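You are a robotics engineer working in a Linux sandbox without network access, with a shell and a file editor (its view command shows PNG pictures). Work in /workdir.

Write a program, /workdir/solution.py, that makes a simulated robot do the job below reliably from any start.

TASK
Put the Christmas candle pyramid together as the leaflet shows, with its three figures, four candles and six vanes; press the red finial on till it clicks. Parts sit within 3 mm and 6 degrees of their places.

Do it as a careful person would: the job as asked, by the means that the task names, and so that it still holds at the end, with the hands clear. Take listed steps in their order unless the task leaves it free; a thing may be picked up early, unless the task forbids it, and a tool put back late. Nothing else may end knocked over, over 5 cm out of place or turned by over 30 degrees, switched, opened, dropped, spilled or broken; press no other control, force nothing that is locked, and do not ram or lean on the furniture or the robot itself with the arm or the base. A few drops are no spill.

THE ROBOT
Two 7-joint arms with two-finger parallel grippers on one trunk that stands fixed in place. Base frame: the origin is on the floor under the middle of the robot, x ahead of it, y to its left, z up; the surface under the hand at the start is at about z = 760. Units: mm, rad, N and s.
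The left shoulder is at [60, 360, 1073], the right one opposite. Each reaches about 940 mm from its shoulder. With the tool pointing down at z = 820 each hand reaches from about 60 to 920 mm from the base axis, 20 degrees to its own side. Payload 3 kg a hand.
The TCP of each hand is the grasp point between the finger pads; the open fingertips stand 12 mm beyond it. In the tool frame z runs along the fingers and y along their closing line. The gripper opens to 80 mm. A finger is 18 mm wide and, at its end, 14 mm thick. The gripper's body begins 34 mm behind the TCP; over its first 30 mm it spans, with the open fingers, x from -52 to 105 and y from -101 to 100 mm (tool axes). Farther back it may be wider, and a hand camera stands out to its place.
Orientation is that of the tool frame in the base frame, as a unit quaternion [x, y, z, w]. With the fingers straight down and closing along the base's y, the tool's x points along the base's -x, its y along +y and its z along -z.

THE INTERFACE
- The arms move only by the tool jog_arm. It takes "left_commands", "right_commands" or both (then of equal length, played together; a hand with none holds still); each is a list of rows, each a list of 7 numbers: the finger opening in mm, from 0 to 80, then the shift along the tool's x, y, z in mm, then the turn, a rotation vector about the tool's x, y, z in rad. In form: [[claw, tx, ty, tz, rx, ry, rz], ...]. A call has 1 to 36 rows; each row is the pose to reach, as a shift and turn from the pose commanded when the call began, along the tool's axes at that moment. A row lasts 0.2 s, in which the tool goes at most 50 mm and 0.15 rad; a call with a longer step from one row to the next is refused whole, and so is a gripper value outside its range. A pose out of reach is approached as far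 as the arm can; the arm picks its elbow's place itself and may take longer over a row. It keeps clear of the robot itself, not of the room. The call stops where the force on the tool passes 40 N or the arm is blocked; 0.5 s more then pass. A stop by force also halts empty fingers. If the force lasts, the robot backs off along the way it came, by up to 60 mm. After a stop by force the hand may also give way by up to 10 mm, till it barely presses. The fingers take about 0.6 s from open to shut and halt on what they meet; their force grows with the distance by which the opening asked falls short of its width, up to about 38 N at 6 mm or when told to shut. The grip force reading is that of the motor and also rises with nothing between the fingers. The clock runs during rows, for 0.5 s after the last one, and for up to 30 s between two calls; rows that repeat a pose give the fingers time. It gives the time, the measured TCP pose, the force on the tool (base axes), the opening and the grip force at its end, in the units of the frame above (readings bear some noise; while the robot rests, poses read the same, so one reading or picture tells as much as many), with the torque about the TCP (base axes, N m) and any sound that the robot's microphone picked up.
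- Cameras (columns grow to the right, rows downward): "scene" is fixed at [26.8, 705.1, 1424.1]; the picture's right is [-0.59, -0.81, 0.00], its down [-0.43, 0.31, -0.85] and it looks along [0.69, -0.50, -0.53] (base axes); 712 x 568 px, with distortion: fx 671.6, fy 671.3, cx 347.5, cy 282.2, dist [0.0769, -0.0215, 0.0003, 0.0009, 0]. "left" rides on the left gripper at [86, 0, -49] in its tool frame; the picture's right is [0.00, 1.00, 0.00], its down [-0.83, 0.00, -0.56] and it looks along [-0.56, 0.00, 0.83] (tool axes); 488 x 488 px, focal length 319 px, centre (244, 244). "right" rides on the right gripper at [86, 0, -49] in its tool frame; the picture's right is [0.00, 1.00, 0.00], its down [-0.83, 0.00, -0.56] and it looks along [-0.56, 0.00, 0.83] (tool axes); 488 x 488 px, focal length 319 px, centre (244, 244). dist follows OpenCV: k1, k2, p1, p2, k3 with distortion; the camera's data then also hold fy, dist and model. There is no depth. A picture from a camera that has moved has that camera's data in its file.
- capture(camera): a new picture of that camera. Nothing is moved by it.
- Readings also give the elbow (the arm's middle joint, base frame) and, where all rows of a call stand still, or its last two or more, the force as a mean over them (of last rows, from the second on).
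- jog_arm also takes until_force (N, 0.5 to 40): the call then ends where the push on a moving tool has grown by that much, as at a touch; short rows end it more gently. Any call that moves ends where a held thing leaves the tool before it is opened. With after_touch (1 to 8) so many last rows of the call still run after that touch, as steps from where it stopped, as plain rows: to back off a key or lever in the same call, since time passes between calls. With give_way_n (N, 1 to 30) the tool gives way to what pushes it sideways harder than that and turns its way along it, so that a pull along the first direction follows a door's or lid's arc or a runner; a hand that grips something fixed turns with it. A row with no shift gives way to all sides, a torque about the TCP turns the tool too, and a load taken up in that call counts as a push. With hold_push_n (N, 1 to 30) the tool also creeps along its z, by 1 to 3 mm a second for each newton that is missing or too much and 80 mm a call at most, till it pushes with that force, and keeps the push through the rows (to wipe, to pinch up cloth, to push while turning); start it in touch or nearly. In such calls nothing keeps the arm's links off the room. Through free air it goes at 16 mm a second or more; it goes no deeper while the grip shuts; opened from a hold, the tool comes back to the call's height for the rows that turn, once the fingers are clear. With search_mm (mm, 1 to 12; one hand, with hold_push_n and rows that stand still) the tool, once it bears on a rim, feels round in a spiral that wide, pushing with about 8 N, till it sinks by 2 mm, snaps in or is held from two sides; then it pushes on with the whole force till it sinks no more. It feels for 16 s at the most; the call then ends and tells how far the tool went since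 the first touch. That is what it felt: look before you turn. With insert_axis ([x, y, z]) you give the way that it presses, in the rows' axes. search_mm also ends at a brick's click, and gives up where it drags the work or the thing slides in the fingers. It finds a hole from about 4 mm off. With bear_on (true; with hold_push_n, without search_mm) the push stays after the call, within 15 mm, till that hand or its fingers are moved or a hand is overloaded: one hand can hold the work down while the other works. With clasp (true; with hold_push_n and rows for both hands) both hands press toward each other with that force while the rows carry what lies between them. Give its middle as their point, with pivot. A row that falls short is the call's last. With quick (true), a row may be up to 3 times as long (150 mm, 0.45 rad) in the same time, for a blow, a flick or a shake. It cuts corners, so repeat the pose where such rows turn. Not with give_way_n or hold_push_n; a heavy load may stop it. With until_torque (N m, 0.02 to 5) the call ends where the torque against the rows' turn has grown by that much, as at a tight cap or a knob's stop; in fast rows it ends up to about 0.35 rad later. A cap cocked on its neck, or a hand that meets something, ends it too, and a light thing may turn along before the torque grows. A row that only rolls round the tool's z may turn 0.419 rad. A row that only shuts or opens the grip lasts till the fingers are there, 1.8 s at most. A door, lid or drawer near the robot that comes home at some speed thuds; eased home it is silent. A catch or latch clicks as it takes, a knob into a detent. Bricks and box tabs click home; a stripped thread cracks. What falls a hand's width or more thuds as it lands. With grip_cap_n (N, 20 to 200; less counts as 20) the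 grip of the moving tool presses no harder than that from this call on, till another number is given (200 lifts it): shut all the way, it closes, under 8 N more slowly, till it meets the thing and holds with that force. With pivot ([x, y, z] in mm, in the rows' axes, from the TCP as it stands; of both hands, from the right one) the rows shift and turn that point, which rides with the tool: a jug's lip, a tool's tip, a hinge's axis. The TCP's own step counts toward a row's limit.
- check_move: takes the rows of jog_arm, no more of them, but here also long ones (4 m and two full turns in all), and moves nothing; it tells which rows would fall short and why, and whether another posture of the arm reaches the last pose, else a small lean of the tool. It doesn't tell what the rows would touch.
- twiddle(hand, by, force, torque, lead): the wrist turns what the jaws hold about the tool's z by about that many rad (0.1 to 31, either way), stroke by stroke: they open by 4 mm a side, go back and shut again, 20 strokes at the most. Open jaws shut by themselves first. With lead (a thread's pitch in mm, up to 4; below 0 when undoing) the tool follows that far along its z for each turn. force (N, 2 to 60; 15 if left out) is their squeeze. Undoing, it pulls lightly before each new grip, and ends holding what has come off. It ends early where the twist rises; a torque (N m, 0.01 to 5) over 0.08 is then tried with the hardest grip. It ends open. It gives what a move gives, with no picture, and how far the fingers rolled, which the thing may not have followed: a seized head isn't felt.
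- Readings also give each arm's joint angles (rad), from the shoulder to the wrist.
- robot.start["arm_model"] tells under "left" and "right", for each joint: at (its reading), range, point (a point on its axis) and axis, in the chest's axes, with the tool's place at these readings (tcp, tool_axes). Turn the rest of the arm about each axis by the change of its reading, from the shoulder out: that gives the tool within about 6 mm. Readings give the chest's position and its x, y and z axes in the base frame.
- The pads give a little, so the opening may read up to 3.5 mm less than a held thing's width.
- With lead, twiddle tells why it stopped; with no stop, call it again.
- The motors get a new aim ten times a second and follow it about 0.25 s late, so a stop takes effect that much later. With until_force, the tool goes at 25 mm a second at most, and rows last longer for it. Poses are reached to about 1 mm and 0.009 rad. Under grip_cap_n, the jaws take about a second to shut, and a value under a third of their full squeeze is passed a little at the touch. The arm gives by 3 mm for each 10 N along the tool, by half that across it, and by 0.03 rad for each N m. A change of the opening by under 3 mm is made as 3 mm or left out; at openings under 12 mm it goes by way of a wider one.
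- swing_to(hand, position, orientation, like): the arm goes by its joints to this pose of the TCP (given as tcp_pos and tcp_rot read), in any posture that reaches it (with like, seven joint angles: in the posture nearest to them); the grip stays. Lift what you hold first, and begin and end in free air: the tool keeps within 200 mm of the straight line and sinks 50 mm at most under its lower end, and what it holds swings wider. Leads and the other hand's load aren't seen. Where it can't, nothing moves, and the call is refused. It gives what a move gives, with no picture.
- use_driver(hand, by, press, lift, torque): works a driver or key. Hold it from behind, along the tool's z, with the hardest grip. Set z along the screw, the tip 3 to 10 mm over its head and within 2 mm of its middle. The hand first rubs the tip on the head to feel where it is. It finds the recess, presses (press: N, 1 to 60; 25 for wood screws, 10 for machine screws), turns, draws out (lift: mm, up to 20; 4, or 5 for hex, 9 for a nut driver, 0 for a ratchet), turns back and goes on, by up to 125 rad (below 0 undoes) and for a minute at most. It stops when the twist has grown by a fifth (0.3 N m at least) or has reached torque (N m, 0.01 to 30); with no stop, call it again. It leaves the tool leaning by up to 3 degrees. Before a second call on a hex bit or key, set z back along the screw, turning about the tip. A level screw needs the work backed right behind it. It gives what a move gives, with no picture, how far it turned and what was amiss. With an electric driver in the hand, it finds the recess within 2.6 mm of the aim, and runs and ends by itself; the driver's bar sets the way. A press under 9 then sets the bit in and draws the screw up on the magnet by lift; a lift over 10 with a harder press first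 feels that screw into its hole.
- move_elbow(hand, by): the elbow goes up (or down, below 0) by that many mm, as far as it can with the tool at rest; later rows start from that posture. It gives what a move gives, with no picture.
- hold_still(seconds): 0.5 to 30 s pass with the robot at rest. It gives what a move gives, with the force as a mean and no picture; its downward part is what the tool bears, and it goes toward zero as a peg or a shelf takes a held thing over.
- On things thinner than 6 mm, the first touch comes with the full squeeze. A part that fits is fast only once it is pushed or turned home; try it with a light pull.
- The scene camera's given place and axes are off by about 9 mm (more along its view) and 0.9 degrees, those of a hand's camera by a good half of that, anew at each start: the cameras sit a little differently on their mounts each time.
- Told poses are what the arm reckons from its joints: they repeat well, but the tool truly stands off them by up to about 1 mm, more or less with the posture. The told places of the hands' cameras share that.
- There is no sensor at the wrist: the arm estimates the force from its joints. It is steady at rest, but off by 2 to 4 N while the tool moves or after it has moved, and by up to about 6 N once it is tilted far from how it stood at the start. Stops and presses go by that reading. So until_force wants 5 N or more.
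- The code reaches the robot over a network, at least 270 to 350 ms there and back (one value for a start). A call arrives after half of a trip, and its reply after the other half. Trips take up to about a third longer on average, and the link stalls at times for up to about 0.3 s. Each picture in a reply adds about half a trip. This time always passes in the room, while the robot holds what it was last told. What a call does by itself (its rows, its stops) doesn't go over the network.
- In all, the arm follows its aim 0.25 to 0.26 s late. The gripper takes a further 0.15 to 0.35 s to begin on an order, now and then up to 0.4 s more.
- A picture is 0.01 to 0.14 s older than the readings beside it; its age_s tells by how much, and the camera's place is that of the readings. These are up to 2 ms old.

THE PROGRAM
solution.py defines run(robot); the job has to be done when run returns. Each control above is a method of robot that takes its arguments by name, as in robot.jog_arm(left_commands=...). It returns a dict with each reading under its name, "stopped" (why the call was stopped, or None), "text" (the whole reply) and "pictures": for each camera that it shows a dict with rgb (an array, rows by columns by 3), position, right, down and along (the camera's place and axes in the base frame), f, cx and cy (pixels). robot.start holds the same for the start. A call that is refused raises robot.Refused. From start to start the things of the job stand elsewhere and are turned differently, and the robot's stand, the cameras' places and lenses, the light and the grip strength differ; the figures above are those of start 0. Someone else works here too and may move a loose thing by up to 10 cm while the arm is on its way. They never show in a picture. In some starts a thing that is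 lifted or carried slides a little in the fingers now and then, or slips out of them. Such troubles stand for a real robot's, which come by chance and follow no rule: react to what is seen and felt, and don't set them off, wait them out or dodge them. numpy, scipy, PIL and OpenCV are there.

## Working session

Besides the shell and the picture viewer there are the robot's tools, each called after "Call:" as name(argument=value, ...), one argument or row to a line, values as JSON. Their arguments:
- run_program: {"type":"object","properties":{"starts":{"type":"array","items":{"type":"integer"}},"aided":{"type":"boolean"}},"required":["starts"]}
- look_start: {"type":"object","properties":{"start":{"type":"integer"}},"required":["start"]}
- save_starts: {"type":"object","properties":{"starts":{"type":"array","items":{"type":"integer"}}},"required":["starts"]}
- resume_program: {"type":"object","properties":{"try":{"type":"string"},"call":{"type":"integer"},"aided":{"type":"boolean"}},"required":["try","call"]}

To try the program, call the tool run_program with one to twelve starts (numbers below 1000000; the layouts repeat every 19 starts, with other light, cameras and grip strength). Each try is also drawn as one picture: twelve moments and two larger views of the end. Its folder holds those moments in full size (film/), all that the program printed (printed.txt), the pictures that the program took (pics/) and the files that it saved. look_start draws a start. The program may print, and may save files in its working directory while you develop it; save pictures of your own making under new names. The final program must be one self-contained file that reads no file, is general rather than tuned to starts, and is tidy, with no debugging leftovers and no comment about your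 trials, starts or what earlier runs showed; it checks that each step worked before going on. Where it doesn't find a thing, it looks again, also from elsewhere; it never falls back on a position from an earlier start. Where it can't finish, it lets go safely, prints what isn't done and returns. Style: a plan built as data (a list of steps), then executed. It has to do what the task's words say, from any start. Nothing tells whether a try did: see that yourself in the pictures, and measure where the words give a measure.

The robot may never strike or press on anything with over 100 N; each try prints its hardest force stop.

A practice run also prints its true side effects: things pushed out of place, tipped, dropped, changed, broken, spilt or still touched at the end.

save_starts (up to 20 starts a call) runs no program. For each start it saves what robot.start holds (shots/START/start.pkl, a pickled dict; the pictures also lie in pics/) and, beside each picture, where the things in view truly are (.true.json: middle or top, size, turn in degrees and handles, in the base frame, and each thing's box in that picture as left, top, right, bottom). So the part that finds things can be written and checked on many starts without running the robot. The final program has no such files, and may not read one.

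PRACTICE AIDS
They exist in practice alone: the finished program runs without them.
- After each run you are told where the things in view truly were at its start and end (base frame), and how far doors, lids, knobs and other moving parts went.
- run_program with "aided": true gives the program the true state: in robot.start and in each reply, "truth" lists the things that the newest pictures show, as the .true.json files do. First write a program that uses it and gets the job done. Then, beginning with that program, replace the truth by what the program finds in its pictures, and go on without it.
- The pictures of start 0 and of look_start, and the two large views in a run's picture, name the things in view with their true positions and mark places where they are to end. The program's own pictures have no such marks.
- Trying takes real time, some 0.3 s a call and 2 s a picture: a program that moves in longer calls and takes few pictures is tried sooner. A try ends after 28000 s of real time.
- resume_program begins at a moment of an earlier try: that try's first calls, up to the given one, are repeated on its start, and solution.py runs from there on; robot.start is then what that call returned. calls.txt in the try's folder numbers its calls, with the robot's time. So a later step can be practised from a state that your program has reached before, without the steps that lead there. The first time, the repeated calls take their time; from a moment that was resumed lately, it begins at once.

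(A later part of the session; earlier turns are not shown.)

```bash
cd /workdir && cat src/h_plan.py
```

```text
# ---------------------------------------------------------------- choosing arms and grips

HAND_OVER = 4.0
HOVER = 3.5
MEETING_SPOTS = list(itertools.product((590, 640), (-180, -60, 60, 180, 300), (880, 990)))


def openings(grip):
    return [min(80.0, max(13.0, grip.width + spare)) for spare in (16, 10, 6)]


def crowding(gap):
    return 2.5 / (gap + 0.8) if gap > 0 else np.inf


class Hold:
    """An arm's grip on a thing at some pose, and how the hand gets there and away.

    The open hand passes the gate. With the thing it passes the pose straight above, and the outlet."""

    def __init__(self, arm, thing, grip, pose, tool, joints):
        self.arm, self.thing, self.grip, self.pose, self.tool, self.joints = arm, thing, grip, pose, tool, joints
        self.opening = self.gate = self.above = self.outlet = None

    def find_opening(self, space):
        """Finds how wide the fingers may open here; gives the cost."""
        if space.hand_gap(self.tool, openings(self.grip)[-1], True, 1) < 0 or space.arm_gap(self.arm.side, self.joints) < 3:
            return np.inf
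        cost, self.opening = min((crowding(space.hand_gap(self.tool, opening, reach=10)) + 0.35 * k, opening)
                                 for k, opening in enumerate(openings(self.grip)))
        return cost

    def find_gate(self, space):
        """Finds the way for the open hand, if there is one."""
        space = Space(space.bodies + [(self.thing.shape, self.pose)])
        self.gate = space.hand_gap(self.tool, self.opening, reach=3) > 0 and way_out(
            space, self.arm.side, self.tool, self.joints, self.opening, least=40)
        return self.gate

    def find_outlet(self, space, rise=None):
        """Finds the way for the hand with the thing in it, which first rises so far or else till it is free."""
        load = apply(inv(self.tool) @ self.pose, self.thing.shape.skin(4))
        for height in np.arange(3, 60, 3) if rise is None else np.linspace(0, rise, 6)[1:]:
            self.above = shift(0, 0, height) @ self.tool
            if space.hand_gap(self.above, self.grip.width, reach=3) < 0:
                return None
            if rise is None and space.gap(apply(self.above, load), reach=5) > 2:
                break
        self.outlet = way_out(space, self.arm.side, self.above, self.joints, self.grip.width, load)
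        return self.outlet

    def bodies(self):
        """The room that the arm needs for all this."""
        stations = [(self.tool, self.joints), self.gate] + [self.outlet] * bool(self.outlet)
        return [body for tool, joints in stations for body in arm_bodies(self.arm.side, joints, tool, self.opening)]


class Holds:
    """An arm's grips on a thing at any of some poses. A cost is only a lower bound until that hold is checked."""

    def __init__(self, bodies, arm, thing, poses, grips, rise=None, penalties=0.0):
        self.space, self.arm, self.thing, self.grips, self.rise, self.checked = Space(bodies), arm, thing, grips, rise, {}
        self.poses = np.array([pose @ spin for pose in poses for spin in thing.kind.spins])
        self.tools = self.poses @ np.array([grip.pose if rise is None else grip.settled for grip in grips])[:, None]
        tools = self.tools.reshape(-1, 4, 4)
        likely = (within_reach(arm.side, tools) & self.space.screen(tools, 0, 2)).reshape(len(grips), -1)
        self.joints, self.costs = np.zeros((*likely.shape, 7)), np.full(likely.shape, np.inf)
        self.joints[likely], self.costs[likely] = postures(arm.side, self.tools[likely], samples=48)
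        self.costs = (0.5 * self.costs + np.array([[grip.cost / 2] for grip in grips])
                      + np.repeat(np.broadcast_to(penalties, len(poses)), len(thing.kind.spins)))

    def best(self, g):
        """The best hold with a grip, or None if checking has changed the costs."""
        k = self.costs[g].argmin()
        hold = self.checked.get((g, k))
        if hold is None:
            hold = self.checked[g, k] = Hold(self.arm, self.thing, self.grips[g], self.poses[k], self.tools[g, k],
                                             self.joints[g, k])
            self.costs[g, k] += hold.find_opening(self.space)
            return None
        if not hold.outlet and not (hold.find_gate(self.space) and hold.find_outlet(self.space, self.rise)):
            self.costs[g, k] = np.inf
            return None
        return hold


class InHand:
    """The hold that an arm already has."""

    def __init__(self, arm):
        self.arm, self.thing, self.costs = arm, arm.held, np.zeros((1, 1))
        self.grips = [Grip(inv(arm.held.pose) @ arm.pose, arm.width + 1)]

    def best(self, _):
        return self


@functools.lru_cache(maxsize=None)
def offerings(side):
    """Tool poses over the table at which an arm can easily offer a thing, with their joint angles and costs."""
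    tools = np.array([shift(*spot) @ turn('z', azimuth) @ turn('y', slope) @ turn('z', roll) for spot in MEETING_SPOTS
                      for azimuth in range(0, 360, 20) for slope in range(70, 171, 20) for roll in range(0, 360, 30)])
    tools = tools[(tools[:, 2, :3] @ KNUCKLES.T).min(1) + tools[:, 2, 3] > TABLE + 70]
    joints, costs = postures(side, tools, samples=24)
    costs = 0.5 * costs + (tools[:, 2, 3] - 880) / 300 + (640 - tools[:, 0, 3]) / 200
    best = np.argsort(costs)[:6000:3]
    return tools[best], joints[best], costs[best]


class Meetings:
    """The ways to pass a thing from one of some grips to any grip of the other hand; costs are as with Holds."""

    def __init__(self, bodies, source, taker):
        self.bodies, self.source, self.taker, self.thing = bodies, source, taker, source.thing
        self.costs = np.full((len(source.grips), len(self.thing.kind.grips)), HAND_OVER)
        self.screened, self.checked = {}, {}

    def best(self, a, b):
        """The giver's hold and the taker's, or None if checking has changed the costs."""
        if (a, b) in self.checked:
            return self.checked[a, b]
        kind, given = self.thing.kind, self.source.grips[a]
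        spins = np.array(kind.spins[::3 if len(kind.spins) > 30 else 1])
        if a not in self.screened:
            tools = inv(given.settled) @ spins @ np.array([grip.pose for grip in kind.grips])[:, None]
            probes = np.array([np.vstack([KNUCKLES] + [(x, y, z) for x in (-8, 8) for z in (10, -5, -25) for y in
                                                       np.multiply((-1, 1), grip.width / 2 + 8)]) for grip in kind.grips])
            points = np.einsum('gsij,gpj->gspi', tools[..., :3, :3], probes) + tools[..., None, :3, 3]
            gaps = hand_shape(round(given.width + 4)).gap(points.reshape(-1, 3), 12).reshape(points.shape[:3]).min(2)
            self.screened[a] = np.where(gaps > 2, np.minimum(gaps, 12) - tools[..., 2, 2], -np.inf)
            self.costs[a, gaps.max(1) <= 2] = np.inf
            return None
        cost, self.checked[a, b] = min(
            (self.meet(given, kind.grips[b], spins[k]) for k in np.argsort(-self.screened[a][b])[:2]
             if self.screened[a][b, k] > 0), key=lambda found: found[0])
        self.costs[a, b] += cost
        return None

    def meet(self, given, taken, spin):
        """The cost of passing between two grips, and the two holds."""
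        giver, relative = self.source.arm, inv(given.settled) @ spin @ taken.pose
        if Space([(hand_shape(round(given.width)), np.eye(4))]).hand_gap(relative, openings(taken)[-1], reach=5) < 0.5:
            return np.inf, None
        tools, joints, costs = offerings(giver.side)
        others, efforts = postures(self.taker.side, tools @ relative, samples=24)
        space, load, tries = Space(self.bodies), apply(inv(given.settled), self.thing.shape.skin(6)), 0
        for k in np.argsort(costs + 0.5 * efforts)[:150]:
            if efforts[k] == np.inf or tries == 3:
                break
            if (space.lets_pass(giver.side, joints[k], given.width, load)
                    and space.lets_pass(self.taker.side, others[k], taken.width)):
                pose, tries = tools[k] @ inv(given.settled), tries + 1
                give = Hold(giver, self.thing, given, pose, tools[k], joints[k])
                take = Hold(self.taker, self.thing, taken, pose @ spin, tools[k] @ relative, others[k])
                spaces = [Space(self.bodies + arm_bodies(hold.arm.side, hold.joints, hold.tool, hold.grip.width))
                          for hold in (take, give)]
                cost = give.find_opening(spaces[0]) + take.find_opening(spaces[1])
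                if cost < np.inf and give.find_gate(spaces[0]) and take.find_gate(spaces[1]):
                    return cost / 2 + max(0.0, costs[k] + 0.5 * efforts[k] - 2) / 2, (give, take)
        return np.inf, None


def buried(bench, thing):
    """Does another loose part lie over the thing?"""
    others = [(other.shape, other.pose) for other in bench.things if other is not thing and other.kind.grips]
    points = apply(thing.pose, thing.shape.skin(4))
    gaps = [Space(others).gap(points + height * UP, reach=3) for height in (0, 4, 8, 14, 22, 32)]
    return min(gaps) < min(gaps[0], 0) - 0.5


def choose(bench, things, seats, rise, penalties=0.0, limit=30.0):
    """The best way to bring one of the things to one of the seats, straight down from so high.

    Gives the holds for picking it up, for handing it over (None if that isn't needed) and for putting it in."""
    bodies = bench.bodies(things if len(things) == 1 else ())
    places = {arm: Holds(bodies, arm, things[0], seats, things[0].kind.grips, rise, penalties) for arm in bench.arms}
    if things[0].parent in bench.arms:
        sources = [InHand(things[0].parent)]
        places[sources[0].arm] = Holds(bodies, sources[0].arm, things[0], seats, sources[0].grips, rise, penalties)
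    else:
        sources = [Holds(bench.bodies([thing]), arm, thing, [thing.pose], thing.kind.grips, None, 6 * buried(bench, thing))
                   for thing in things for arm in bench.arms]
    ways = [(source, None, places[source.arm]) for source in sources]
    ways += [(source, Meetings(bodies, source, bench.other(source.arm)), places[bench.other(source.arm)]) for source in sources]

    def cheapest(source, meetings, target):
        first, last = source.costs.min(1), target.costs.min(1)
        if meetings is None:
            return (first + last).min(), (first + last).argmin(), (first + last).argmin()
        totals = first[:, None] + meetings.costs + last
        return totals.min(), *np.unravel_index(totals.argmin(), totals.shape)

    queue = [(0.0, k) for k in range(len(ways))]
    while queue[0][0] < limit:
        k = heapq.heappop(queue)[1]
        (source, meetings, target), (cost, a, b) = ways[k], cheapest(*ways[k])
        if cost <= min(queue[0][0], limit):
            pick = source.best(a)
            put = pick and target.best(b)
            passing = put and meetings and meetings.best(a, b)
            if put and (passing or not meetings):
                return cost, pick, passing, put
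        heapq.heappush(queue, (cost, k))
    return None


def choose_crank(bench, host, degrees):
    """The best hold on a thing in the host for turning that by so much, and the holds along the way."""
    riders = [thing for thing in bench.things if thing.parent is host]
    fixed = bench.bodies(riders + [host])
    sources = [Holds(bench.bodies([rider]), arm, rider, [rider.pose], rider.kind.grips) for rider in riders for arm in bench.arms]
    moves = [host.pose @ turn('z', angle) @ inv(host.pose) for angle in np.linspace(0, degrees, int(abs(degrees) / 6) + 2)]
    while True:
        source = min(sources, key=lambda source: source.costs.min())
        if source.costs.min() > 12:
            raise Trouble(f'there is no way to turn the {host.kind.name}')
        g, k = np.unravel_index(source.costs.argmin(), source.costs.shape)
        arc = [source.best(g)]
        if not arc[0]:
            continue
        source.costs[g, k], (hold,) = np.inf, arc
        for move in moves[1:]:
            (joints,), (cost,) = postures(hold.arm.side, move @ hold.tool, arc[-1].joints)
            if (cost > 6 or np.abs(joints - arc[-1].joints).max() > 0.35
                    or Space(fixed).hand_gap(move @ hold.tool, hold.opening, reach=3) < 1):
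                break
            arc.append(Hold(hold.arm, hold.thing, hold.grip, move @ hold.pose, move @ hold.tool, joints))
        else:
            space = Space(fixed + [(thing.shape, moves[-1] @ thing.pose) for thing in riders + [host] if thing is not hold.thing])
            if arc[-1].find_opening(space) < np.inf and arc[-1].find_gate(space):
                return hold, arc


def free_spots(bench, thing):
    """Poses in which a thing could rest on the table or a mat, well clear of all else, the handiest first."""
    mats, middle = bench.all_of(MAT), bench.all_of(BASE)[0].middle
    others = Space([(other.shape, other.pose) for other in bench.things if other is not thing and other.kind is not MAT])
    found = []
    for (k, rest), x, y in itertools.product(enumerate(thing.kind.rests), (590, 630, 670), range(-420, 421, 60)):
        for yaw in range(0, 1 if k == 0 and len(thing.kind.spins) >= len(ROUND) else 360, 45):
            pose = turn('z', yaw) @ rest
            pose = shift(x, middle[1] + y, TABLE) @ shift(*-apply(pose, thing.shape.middle)[:2]) @ pose
            points = apply(pose, thing.shape.skin(12))
            over = np.min([mat.shape.gap(apply(inv(mat.pose), points * (1, 1, 0) + (0, 0, TABLE + 5))) for mat in mats], axis=0)
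            if (over.max() < -4 or over.min() > 8) and points[:, 0].min() > NEAR + 25:
                pose = shift(0, 0, 10 * (over.max() < 0)) @ pose
                room = others.gap(apply(pose, thing.shape.skin(12)), reach=70)
                if room > 25:
                    found.append((k - room / 40 + abs(middle[1] + y) / 300, len(found), pose))
    return [pose for _, _, pose in sorted(found)]


@contextlib.contextmanager
def supposing(thing, parent, pose):
    """Lets a thing be somewhere else while a plan is tried out."""
    before = dict(vars(thing))
    thing.put(parent, pose)
    try:
        yield
    finally:
        vars(thing).update(before)


def choose_detour(bench, things, seats, rise):
    """A way to lay one of the things down so that it can then be taken to one of the seats."""
    for thing in things:
        spots = free_spots(bench, thing)
        for _ in range(12):
            way = spots and choose(bench, [thing], spots[:60], HOVER, np.arange(len(spots[:60])) / 30)
            if not way:
                spots = spots[60:]
                continue
            with supposing(thing, None, way[3].pose):
                if choose(bench, [thing], seats, rise):
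                    return way
            spots = [spot for spot in spots if apart(thing.kind, shift(*way[3].pose[:3, 3] - spot[:3, 3]) @ spot, way[3].pose) > 5
                     or distance(spot, way[3].pose) > 130]
    return None
```

```bash
cd /workdir && cat src/i_work.py src/j_job.py
```

```text
# ---------------------------------------------------------------- picking up, handing over and putting in

IN_HAND = (1.5, 0.3, 1.5, 1.5, 3, 1.5)
SEATED = (0.5, 0.5, 0.5, 0.5, 0.5, 3)
SEEN = 0.5


def agreement(pictures, thing):
    """The share of a thing's edges that the pictures bear out; inner edges that don't show count for little."""
    found, sought = 0.0, 10.0
    for picture, shape, chain in sightings_of(pictures, [thing]):
        _, pixels, normals = visible_edges(picture, shape, chain)
        if len(pixels):
            offset, clear = edge_offsets(picture, pixels, normals, 1.5)
            matched = clear * np.exp(-(offset / 1.1) ** 2)
            inner = picture.sample([pixels + 4 * normals, pixels - 4 * normals], outline_mask(picture, [(shape, chain)])).all(0)
            found, sought = found + matched.sum(), sought + np.where(inner, 0.3 + 0.7 * matched, 1).sum()
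    return found / sought


def sightings_of(pictures, things):
    return [(picture, shape, chain) for picture in pictures for shape, chain in picture.covers
            if any(chain[-1] is thing.rest for thing in things)]


def refit(pictures, things, arms=(), loosely=1.0):
    """Corrects the poses of the things, and of the arms, by the pictures; tells how well the first one agrees."""
    free = [thing.play.trust(np.multiply(thing.slack, loosely if thing is things[0] else 1)) for thing in things]
    free += [arm.chain[0].trust((0.6, 0.1)) for arm in arms]
    fit(sightings_of(pictures, things), (3, 2, 1.5, 1.5) if loosely == 1 else (10, 8, 6, 4, 3, 2, 1.5, 1.5))
    for guess in free:
        guess.trust(None)
    return agreement(pictures, things[0])


def track(pictures, things, arms=(), nudges=()):
    """Refits the first of the things, which may have moved a little, e.g. by one of the nudges; else it is lost."""
    guesses = [thing.play for thing in things] + [arm.chain[0] for arm in arms]
    before, results = [guess.pose for guess in guesses], []
    for loosely, nudge in [(1, np.eye(4)), (3, np.eye(4))] + [(2, nudge) for nudge in nudges]:
        for guess, pose in zip(guesses, [before[0] @ nudge] + before[1:]):
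            guess.pose = pose
        share = refit(pictures, things, arms, loosely) - 0.01 * min(len(results), 3)
        results.append((share, [guess.pose for guess in guesses]))
        if len(results) == 2 and max(results[0][0], share) > 0.7:
            break
    share, poses = max(results, key=lambda result: result[0])
    for guess, pose in zip(guesses, poses if share > SEEN else before):
        guess.pose = pose
    if share <= SEEN:
        raise Lost(things[0])


SLIDES = [shift(x, 0, z) @ turn('y', angle) for x, z, angle in (
    (6, 0, 0), (-6, 0, 0), (0, 0, 12), (0, 0, -12), (0, 6, 0), (0, -6, 0), (0, 12, 0), (0, 0, 25), (0, 0, -25))]


def make_room(bench, hold):
    """Parks the other arm if it is in the way of a hold."""
    other = bench.other(hold.arm)
    if not Space(hold.bodies()).lets_pass(other.side, other.joints, other.width, bench.load(other)):
        bench.park(other)


def close_in(bench, hold, offset, helpers=()):
    """Brings the open hand from the gate round the thing, steering by pictures, and shuts it."""
    arm, thing = hold.arm, hold.thing
    if arm.opening > hold.opening + 8:
        bench.clear_off(arm)
        arm.go(opening=hold.opening)
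    bench.travel(arm, *hold.gate)
    pictures, away = [bench.look(helper) for helper in helpers], unit(hold.gate[0][:3, 3] - hold.tool[:3, 3])
    for back in (22, 0):
        pictures.append(bench.look(arm))
        track(pictures, [thing], [arm] if helpers else [])
        tool = thing.pose @ offset
        if distance(tool, hold.tool) > 7 or angle_between(tool, hold.tool) > 10:
            arm.line((hold.gate[0], 10))
            raise Trouble(f'the {thing.kind.name} lies otherwise than planned for')
        arm.line((shift(*back * away) @ tool, 9 if back else 5), opening=hold.opening, **{} if back else {'until_force': 12})
    arm.go(opening=0.0)
    if not -4.5 < arm.width - hold.grip.width < 3.0:
        width = arm.width
        let_go(hold)
        raise Trouble(f'the fingers shut to {width:.0f} mm on the {thing.kind.name}')
    arm.held = thing
    thing.put(arm, arm.pose @ inv(hold.grip.settled), arm.pose, IN_HAND)


def check_hold(bench, arm):
    track([bench.look(arm)], [arm.held], nudges=SLIDES)


def pick(bench, hold):
    arm = hold.arm
    make_room(bench, hold)
    close_in(bench, hold, inv(hold.thing.pose) @ hold.tool)
    arm.line((shift(*hold.above[:3, 3] - hold.tool[:3, 3]) @ arm.pose, 4), (hold.outlet[0], 12))
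    check_hold(bench, arm)


def let_go(hold):
    """Opens the hand and draws it back to the gate."""
    arm, away = hold.arm, hold.gate[0][:3, 3] - hold.tool[:3, 3]
    arm.held = None
    arm.line((shift(*12 * unit(away)) @ arm.pose, 5), (shift(*away) @ arm.pose, 12), opening=hold.opening)


def hand_over(bench, give, take):
    offset = inv(give.pose) @ take.tool
    make_room(bench, give)
    bench.travel(give.arm, give.tool, give.joints)
    close_in(bench, take, offset, [give.arm])
    let_go(give)
    check_hold(bench, take.arm)


def misfit(thing, seat):
    """How far a thing is from a seat, in mm and degrees, and the spin of it that fits best."""
    spin = min(thing.kind.spins, key=lambda spin: angle_between(thing.pose, seat @ spin))
    off = inv(seat @ spin) @ thing.pose
    angle = tilt_of(off) if len(thing.kind.spins) >= len(ROUND) else angle_between(off, np.eye(4))
    return np.linalg.norm(off[:3, 3]), angle, spin


def place(bench, hold, step, host):
    arm, thing, watcher = hold.arm, hold.thing, bench.other(hold.arm)
    goal, hover = inv(host.pose) @ hold.pose, step.depth + HOVER
    seat = min(step.seats, key=lambda seat: np.linalg.norm(apply(seat, thing.shape.middle) - apply(goal, thing.shape.middle)))
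    mouth = apply(host.pose @ seat, (0, 0, step.mouth))
    beside = [other for other in bench.things if other is not host and other.parent and other.parent not in bench.arms
              and other.shape.gap(apply(inv(other.pose), [mouth]))[0] < 15]

    def tool_at(height, aside=0.0):
        return host.pose @ shift(aside, aside, height) @ goal @ inv(thing.pose) @ arm.pose

    def measure():
        track([bench.look(arm), bench.look(watcher)], [thing, host] + beside, bench.arms, SLIDES)

    make_room(bench, hold)
    bench.travel(arm, *hold.outlet)
    skin = apply(shift(0, 0, hover) @ hold.pose, thing.shape.skin(12))
    points = np.vstack([square_round(mouth, 8), square_round(mouth, 4), skin[np.linspace(0, len(skin) - 1, 8).astype(int)]])
    bench.watch(watcher, points, 150, [hold.tool @ CAMERA], hold.bodies(), [thing, host], 30)
    measure()
    for _ in range(5):
        arm.line((tool_at(hover + 4, 1.0), 9), (tool_at(hover + 1.5), 2), (tool_at(hover), 2))
        measure()
        off = inv(shift(0, 0, hover) @ goal) @ inv(host.pose) @ thing.pose
        arm.lag = arm.aim @ inv(arm.told)
        entry = apply(inv(goal) @ seat, (0, 0, step.mouth - hover))
        if np.linalg.norm(apply(off, entry) - entry) < step.within + 0.3 and np.linalg.norm(
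                (apply(off, entry) - entry)[:2]) < step.within and misfit(thing, host.pose @ seat)[1] < 0.8:
            break
    arm.go((tool_at(max(step.depth - 3, 0)), 1.5), (tool_at(min(step.depth, 3) / 2), 4), (tool_at(-1.0), 1.2), until_force=7)
    measure()
    gap, angle, spin = misfit(thing, host.pose @ seat)
    if gap > 2.5:
        arm.line((tool_at(hover + 3), 4), (hold.outlet[0], 12))
        raise Trouble(f'the {thing.kind.name} stopped {gap:.1f} mm short')
    thing.put(host, thing.pose @ inv(spin), host.pose @ seat, SEATED)
    let_go(hold)
    measure()
    gap, angle, _ = misfit(thing, host.pose @ seat)
    if gap > 2.2 or angle > 4.5:
        thing.put(None, thing.pose)
        raise Trouble(f'the {thing.kind.name} sits {gap:.1f} mm and {angle:.0f} degrees off')


def put_down(bench, hold):
    """Lays the held thing on the table."""
    arm, thing = hold.arm, hold.thing
    make_room(bench, hold)
    bench.travel(arm, *hold.outlet)
    check_hold(bench, arm)
    tool = hold.pose @ inv(thing.pose) @ arm.pose
    arm.line((shift(0, 0, HOVER + 2) @ tool, 8))
    arm.go((shift(0, 0, -1) @ tool, 1.2), until_force=6)
    thing.put(None, thing.pose)
    let_go(hold)
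    track([bench.look(arm)], [thing])


def turn_by(bench, host, degrees):
    """Turns the turntable or the hub about the spindle, by a thing that sits in it."""
    hold, arc = choose_crank(bench, host, degrees)
    arm, rider = hold.arm, hold.thing
    seated = (host, rider.play, rider.rest, rider.slack)
    make_room(bench, hold)
    make_room(bench, arc[-1])
    close_in(bench, hold, inv(rider.pose) @ hold.tool)
    rider.parent, rider.play, rider.rest, rider.slack = seated
    arm.held, start, tool = None, host.pose, arm.pose
    arm.go(*[(start @ turn('z', angle) @ inv(start) @ tool, 6) for angle in np.linspace(0, degrees, len(arc))[1:]],
           until_force=12)
    host.put(host.parent, start @ turn('z', yaw_of(arm.pose @ inv(tool))), start, host.slack)
    let_go(arc[-1])
    track([bench.look(arm)], [host] + [thing for thing in bench.things if thing.parent is host], [arm])


# ---------------------------------------------------------------- the job

class Put:
    """A part of some kind goes straight down into a free one of the seats of its host, so deep.

    It has to be lined up within so many mm; mouth is the height over the seat at which it is watched.
    Seats with a penalty are taken only if need be."""

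    def __init__(self, kind, host, seats, depth, within, mouth=None, penalties=None):
        self.kind, self.host, self.seats, self.depth, self.within = kind, host, seats, depth, within
        self.mouth = depth + 3 if mouth is None else mouth
        self.penalties = penalties or [0] * len(seats)
        self.name = f'put a {kind.name} on the {host.name}'

    def free_seats(self, bench):
        """The seats that are still empty, in the base frame, and their penalties."""
        host = bench.all_of(self.host)[0]
        taken = [thing.middle for thing in bench.things if thing.parent is host and thing.kind.grips]
        seats = [host.pose @ seat for seat in self.seats]
        return zip(*[(seat, penalty) for seat, penalty in zip(seats, self.penalties)
                     if all(np.linalg.norm(apply(seat, self.kind.shape.middle) - middle) > 19 for middle in taken)])

    def way(self, bench, things):
        seats, penalties = self.free_seats(bench)
        return choose(bench, things, seats, self.depth + HOVER, penalties)

    def advance(self, bench):
        """Does the next thing toward this step; tells whether that was the last."""
        host, held = bench.all_of(self.host)[0], [arm.held for arm in bench.arms if arm.held]
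        things = held or [thing for thing in bench.all_of(self.kind) if not thing.parent]
        way = self.way(bench, things)
        if not way and self.host is HUB and not held:
            for degrees in (60, -60, 120, -120, 180):
                with supposing(host, host.parent, host.pose @ turn('z', degrees)):
                    way = self.way(bench, things)
                if way:
                    turn_by(bench, host, np.clip(degrees, -60, 60))
                    return False
        detour = not way and choose_detour(bench, things, list(self.free_seats(bench))[0], self.depth + HOVER)
        if not way and not detour:
            raise Trouble(f'there is no way to {self.name}')
        _, source, passing, target = way or detour
        if not held:
            pick(bench, source)
        elif passing:
            hand_over(bench, *passing)
        elif detour:
            put_down(bench, target)
        else:
            place(bench, target, self, host)
            return True
        return False


class Turn:
    """The turntable or the hub is turned to stand as the leaflet shows it: with what isn't a spruce in front."""

    def __init__(self, kind):
        self.kind, self.name = kind, f'turn the {kind.name} as drawn'

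    def advance(self, bench):
        host, base = bench.all_of(self.kind)[0], bench.all_of(BASE)[0]
        spruces = [thing.middle for thing in bench.all_of(SPRUCE) if thing.parent is host]
        degrees = min((yaw_of(inv(host.pose @ spin) @ base.pose) for spin in self.kind.spins if all(
            np.linalg.norm(apply(host.pose @ spin @ RECESSES[0], (0, 0, 27)) - spruce) > 20 for spruce in spruces)), key=abs)
        if abs(degrees) > 3:
            turn_by(bench, host, np.clip(degrees, -60, 60))
        return abs(degrees) <= 3


Z0 = 6
FIGURE_SEATS = [recess @ shift(0, 0, -6) @ turn('z', 90) for recess in RECESSES]
PLAN = [
    Put(TURNTABLE, BASE, [shift(0, 0, 22)], depth=0, within=0.5),
    Put(SPINDLE, BASE, [shift(0, 0, Z0)], depth=46, within=0.9),
    *[Put(SPRUCE, TURNTABLE, FIGURE_SEATS, depth=6, within=0.3, penalties=(6, 0, 2))] * 2,
    Turn(TURNTABLE),
    Put(BEAR, TURNTABLE, FIGURE_SEATS, depth=6, within=0.3),
    *[Put(PILLAR, BASE, [seat @ shift(0, 0, -11)], depth=11, within=0.6) for seat in PILLAR_HOLES],
    Put(BEAM, BASE, [shift(0, 0, 148)], depth=66, within=0.25),
    *[Put(CANDLE, BASE, [CUPS[k]], depth=14, within=0.6) for k in (0, 1, 3, 2)],
    Put(HUB, SPINDLE, [shift(0, 0, 172)], depth=36, within=0.45),
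    *[Put(VANE, HUB, SLOTS, depth=14.7, within=0.15, mouth=3)] * 6,
    Put(FINIAL, SPINDLE, [shift(0, 0, 198)], depth=10, within=0.35),
    Turn(HUB),
    Turn(TURNTABLE),
]


def find_again(bench, thing):
    """Searches for a thing round the place where it was last seen."""
    middle = thing.middle
    if thing.parent in bench.arms:
        thing.parent.held = None
        thing.parent.go(opening=40.0)
    thing.put(None, thing.pose)
    pictures = look_closer(bench, np.r_[middle[:2], TABLE + 20], 100, 280, 3)
    bench.things.remove(thing)
    for picture in pictures:
        picture.covers = [cover for cover in picture.covers if cover[1][-1] is not thing.rest]
    seek(bench, pictures, thing.kind, 1, middle[:2] - 140, middle[:2] + 140)


def carry_out(bench, step):
    troubles = 0
    while True:
        try:
            if step.advance(bench):
                return
        except Trouble as trouble:
            print(f'{step.name}: {trouble}')
            troubles += 1
            if troubles > 4:
                raise
            if isinstance(trouble, Lost):
                find_again(bench, trouble.thing)
```

```bash
cd /workdir && cat src/z_dev.py p2.py devlib.py
```

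```text
# ================================================================ development only
import io, os, pickle, time
np.set_printoptions(precision=2, suppress=True, linewidth=170)
KINDS = {k.name: k for k in list(globals().values()) if isinstance(k, Kind)}
NAMED = {n: globals()[n] for n in ('TABLE_TOP', 'BEYOND', 'UNSEEN', 'PAD', 'FINGER', 'PALM', 'FITTINGS')}


class Proxy:
    def __init__(self, robot, calls=0):
        self.__dict__.update(robot_=robot, calls=calls, start=robot.start, Refused=robot.Refused, last=robot.start)

    def __getattr__(self, name):
        def call(**kw):
            self.calls += 1
            reply = getattr(self.robot_, name)(**kw)
            if 'time' in reply: self.last = reply
            return reply
        return call


class Saver(pickle.Pickler):
    def persistent_id(self, o):
        if isinstance(o, Kind): return ('kind', o.name)
        if isinstance(o, Proxy) or type(o).__name__ == 'Fake': return ('robot', 0)
        if isinstance(o, Shape):
            for n, s in NAMED.items():
                if s is o: return ('named', n)
            for k in KINDS.values():
                if k.shape is o: return ('shape', k.name)


class Loader(pickle.Unpickler):
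    def persistent_load(self, p):
        return {'kind': lambda: KINDS[p[1]], 'robot': lambda: self.robot, 'named': lambda: NAMED[p[1]],
                'shape': lambda: KINDS[p[1]].shape._prepare()}[p[0]]()

    def find_class(self, module, name):
        return globals()[name] if name in globals() and isinstance(globals()[name], type) and 'numpy' not in module else super().find_class(module, name)


def save(obj, name):
    import sys, types
    mod = sys.modules.setdefault(__name__, types.ModuleType(__name__))
    for n, v in list(globals().items()):
        if isinstance(v, type) and getattr(v, '__module__', None) == __name__: setattr(mod, n, v)
    with open(name, 'wb') as f: Saver(f).dump(obj)


def restore(name, robot=None):
    with open(name, 'rb') as f:
        loader = Loader(f); loader.robot = robot
        return loader.load()


def pp(T): return '%s yaw %.1f tilt %.1f' % (T[:3, 3], yaw_of(T), tilt_of(T))


def overlay(p, items, size=488, full=True, pad=14):
    pts = [visible_edges(p, s, c, 900)[1] for s, c in items]
    P = np.vstack(pts + [np.zeros((0, 2))])
    if full or not len(pts[0]): lo = np.zeros(2); w = p.size.max()
    else: Q = pts[0]; w = max((Q.max(0) - Q.min(0)).max() + 2 * pad, 150); lo = (Q.max(0) + Q.min(0)) / 2 - w / 2
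    s = size / w
    im = cv2.warpAffine(np.ascontiguousarray(p.rgb.astype('u1')[..., ::-1]), np.array([[s, 0, -lo[0] * s], [0, s, -lo[1] * s]]), (size, size), flags=cv2.INTER_CUBIC)
    im = (255 * (im / 255.) ** 0.8).astype('u1')
    for q in (P - lo) * s: cv2.circle(im, tuple(int(round(v * 8)) for v in q), 6 if s > 2 else 2, (0, 255, 0), -1, cv2.LINE_AA, 3)
    return im


def sheet(ims, cols, name):
    ims = ims + [ims[0] * 0] * (-len(ims) % cols)
    cv2.imwrite(name, np.vstack([np.hstack(ims[i:i + cols]) for i in range(0, len(ims), cols)]))



import json, traceback
G = globals()
LOG = dict(shots=[], quiet=False, taken=[])


def desc(h):
    if isinstance(h, InHand): return 'inhand'
    z = h.tool[:3, 2]; g = inv(h.pose) @ h.tool
    return '%s[w%.0f o%.0f at %s lean %.0f az %.0f]' % (h.arm.side[0], h.grip.width, h.opening, np.round(g[:3, 3]).astype(int), np.degrees(np.arccos(-z[2])), np.degrees(np.arctan2(-z[1], -z[0])) % 360)


def vec(T): return np.array2string(to_vector(T) * [1, 1, 1, 57.3, 57.3, 57.3], precision=2, suppress_small=True, separator=' ')


def instrument(robot, log):
    def say(*a): print('%4d %5.0fs' % (robot.calls, robot.last['time']), *a, file=log, flush=True)
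    G['say'] = say
    def wrap(owner, name, after):
        get, put = (G.get, G.__setitem__) if owner is None else (lambda n: getattr(owner, n), lambda n, v: setattr(owner, n, v))
        f = get(name)
        if f is None: return
        def g(*a, **k):
            try: r = f(*a, **k)
            except Trouble as e: after(e, *a, **k); raise
            after(r, *a, **k); return r
        put(name, g)
    def on_call(r, arm, control, **k):
        if isinstance(r, Trouble): return say('  REFUSED', r)
        if control == 'capture': return
        rows = k.get(arm.side + '_commands', [])
        extra = [l for l in r['text'].splitlines() if any(w in l.lower() for w in ('sound', 'heard', 'click', 'thud', 'sank', 'touch'))]
        say('   ', arm.side[0], control, len(rows) or '', {a: b for a, b in k.items() if 'commands' not in a and a not in ('hand', 'position', 'like', 'orientation')} or '', 'tcp', np.array(r[arm.side + '_tcp_pos']), 'F', np.array(r[arm.side + '_force']), 'w', r[arm.side + '_grip_width'], 'STOP ' + str(r['stopped']) if r['stopped'] else '', *extra)
    wrap(Arm, 'call', on_call)
    def on_refit(r, *a, **k): LOG['shares'].append(r)
    LOG['shares'] = []
    wrap(None, 'refit', on_refit)
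    def on_track(r, pictures, things, *a, **k):
        t = things[0]; arm = t.parent if isinstance(t.parent, Arm) else None
        say('  track', t.kind.name, 'LOST' if r else '', np.round(np.max(LOG['shares'], 0), 2), 'n%d' % len(LOG['shares']), 'in hand ' + vec(t.play.pose) if arm else pp(t.pose), *(['on host', vec(inv(things[1].pose) @ t.pose)] if len(things) > 1 else []))
        LOG['shares'] = []
        for p in pictures[-2:]:
            im = overlay(p, [(s, c) for th in things for s, c in p.covers if c[-1] is th.rest], 390, False, 40)
            cv2.putText(im, '%d %s' % (robot.calls, t.kind.name), (4, 16), 0, 0.55, (0, 255, 255), 2); LOG['shots'].append(im)
    wrap(None, 'track', on_track)
    def on_choose(r, bench, things, *a, **k):
        if not r: return say('choose NONE', [pp(t.pose) for t in things])
        cost, src, passing, put = r
        say('choose', src.thing.kind.name, 'cost %.1f' % cost, pp(src.thing.pose), desc(src), '=> ' + desc(passing[1]) if passing else '', '->', desc(put))
    wrap(None, 'choose', on_choose)
    wrap(Bench, 'look', lambda r, *a: LOG['taken'].append(r))
    def on_seek(r, bench, pictures, kind, *a, **k):
        say('seek', kind.name, r if isinstance(r, Trouble) else [('%.2f' % t.score, np.round(t.middle).astype(int).tolist(), round(tilt_of(t.pose))) for t in r])
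    wrap(None, 'seek', on_seek)


def run(robot):
    cfg = json.load(open('/workdir/dev.json'))
    robot = Proxy(robot); first = 0; t = time.time(); log = open('log.txt', 'w')
    instrument(robot, log)
    if cfg.get('from'):
        bench, robot.calls, first = restore('/workdir/runs/' + cfg['from'], robot)
        if 'time' not in robot.last: robot.last = {'time': 0}
    else:
        bench = Bench(robot)
    def checkpoint(k):
        save((bench, robot.calls, k), 'ck%02d.pkl' % k); say('CHECKPOINT', k, 'call', robot.calls, 'real %.0f' % (time.time() - t))
    def flush(name):
        if LOG['shots']: sheet(LOG['shots'][:40], 5 if len(LOG['shots']) < 21 else 6, name)
        LOG['shots'] = []
    k = -1
    try:
        if not cfg.get('from'):
            try: survey(bench)
            finally:
                taken = LOG['taken']
                sheet([overlay(p, [(t.shape, t.chain) for t in bench.things], 330) for p in taken[4:]], 6, 'survey.png')
                if cfg.get('keep'):
                    for p in taken: p.rgb = p.rgb.astype('f2')
                    save((bench, taken), 'survey.pkl')
            checkpoint(0)
        if cfg.get('exec'): exec(open('/workdir/' + cfg['exec']).read(), dict(G, bench=bench, robot=robot))
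        for k in range(first, min(len(PLAN), cfg.get('until', 99))):
            LOG['taken'] = []
            if k not in cfg.get('skip', []): carry_out(bench, PLAN[k])
            flush('step%02d.png' % k); checkpoint(k + 1)
        if cfg.get('until', 99) >= len(PLAN) and 'finish' in G: finish(bench)
        print('ALL STEPS DONE')
    except Exception as e:
        print('FAILED at step', k, repr(e) if isinstance(e, Trouble) else traceback.format_exc()[-1500:])
    finally:
        flush('last.png')
        if cfg.get('keep') and k >= 0: save((bench, LOG['taken'][-30:]), 'last.pkl')
        print('calls', robot.calls, 'sim', robot.last['time'], 'real %.0f' % (time.time() - t), 'cpu %.0f' % time.process_time())
"""Runs PLAN offline on a detected world with ideal actions."""
from devlib import *
import solution as S
out=[]
def hold_(h): h.arm.chain=[Guess(h.tool@inv(h.arm.bias.pose)),h.arm.bias]; h.arm.width=h.grip.width-1; h.arm.held=h.thing; h.thing.put(h.arm,h.arm.pose@inv(h.grip.settled))
def pick(bench,h): out.append('(%d,%d t%d) '%(*h.thing.middle[:2],tilt_of(h.thing.pose))+desc(h)); hold_(h)
def hand_over(bench,g,t): out.append('=> '+desc(t)); g.arm.held=None; hold_(t)
def put_down(bench,h): out.append('DOWN (%d,%d t%d)'%(*h.pose[:2,3],tilt_of(h.pose))); h.arm.held=None; h.thing.put(None,h.pose)
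def place(bench,h,step,host):
    d=h.pose[:3,3]-bench.things[0].middle; z=h.tool[:3,2]
    out.append('-> az%d lean %d/%d o%d'%(np.degrees(np.arctan2(d[1],d[0]))%360,np.degrees(np.arccos(-z[2])),np.degrees(np.arctan2(-z[1],-z[0]))%360,h.opening-h.grip.width)); h.arm.held=None
    seat=min(step.seats,key=lambda s:np.linalg.norm(apply(host.pose@s,h.thing.shape.middle)-apply(h.pose,h.thing.shape.middle))); h.thing.put(host,host.pose@seat)
def turn_by(bench,host,deg):
    h,arc=choose_crank(bench,host,deg); out.append('CRANK %d '%deg+desc(h)); host.put(host.parent,host.pose@turn('z',deg))
for f in (pick,hand_over,put_down,place,turn_by): setattr(S,f.__name__,f)
def simulate(bench,only=(),short=False):
    for step in PLAN:
        t=time.time(); out.clear()
        try:
            if only and step.kind.name not in only: raise Trouble('skip')
            for _ in range(9):
                if step.advance(bench): break
            else: raise Trouble('LOOP')
        except Trouble as e:
            out.append('FAIL '+str(e))
            if isinstance(step,Put):
                th=([a.held for a in bench.arms if a.held]+[x for x in bench.all_of(step.kind) if not x.parent])[0]; out.append(pp(th.pose))
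                th.put(bench.all_of(step.host)[0],list(step.free_seats(bench))[0][-1])
                for a in bench.arms: a.held=None
        line=' '.join(out)
        if out and 'skip' not in line and not (short and len(out)==2 and 'FAIL' not in line): print('%-9s %2.0fs'%(step.kind.name,time.time()-t),line,flush=True)
if __name__=='__main__':
  for s in [a for a in sys.argv[1:] if a[0].isdigit()]:
    bench=restore(f'tmp/bench{s}.pkl' if s.isdigit() else f'runs/{s}/ck00.pkl'); bench=bench[0] if type(bench) is tuple else bench
    for t in bench.things: t.put(None,grounded(t.kind,t.pose))
    print('start',s,'by',round(bench.things[0].middle[1])); simulate(bench,[a for a in sys.argv[1:] if a[0].isalpha()],'-s' in sys.argv)
from solution import *
import json,glob,sys
def survey_of(run):
    bench,taken=restore(f'runs/{run}/survey.pkl')
    for p in taken: p.rgb=p.rgb.astype('f4')
    return bench,taken
def truth(s):
    d={}
    for f in glob.glob(f'shots/{s%19}/pics/*.true.json'):
        for t in json.load(open(f))['things']: d[(t['name'],tuple(t['centre']))]=t
    return list(d.values())
def wire(shape):
    E=[]
    for s in shape.solids:
        h=ConvexHull(s)
        for i,nb in enumerate(h.neighbors):
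            for j in nb:
                if j>i and h.equations[i,:3]@h.equations[j,:3]<.9999:
                    a,b=[v for v in h.simplices[i] if v in h.simplices[j]]; E.append(np.r_[s[a],s[b],h.equations[i,:3],h.equations[j,:3],0])
    return Shape(E)
```

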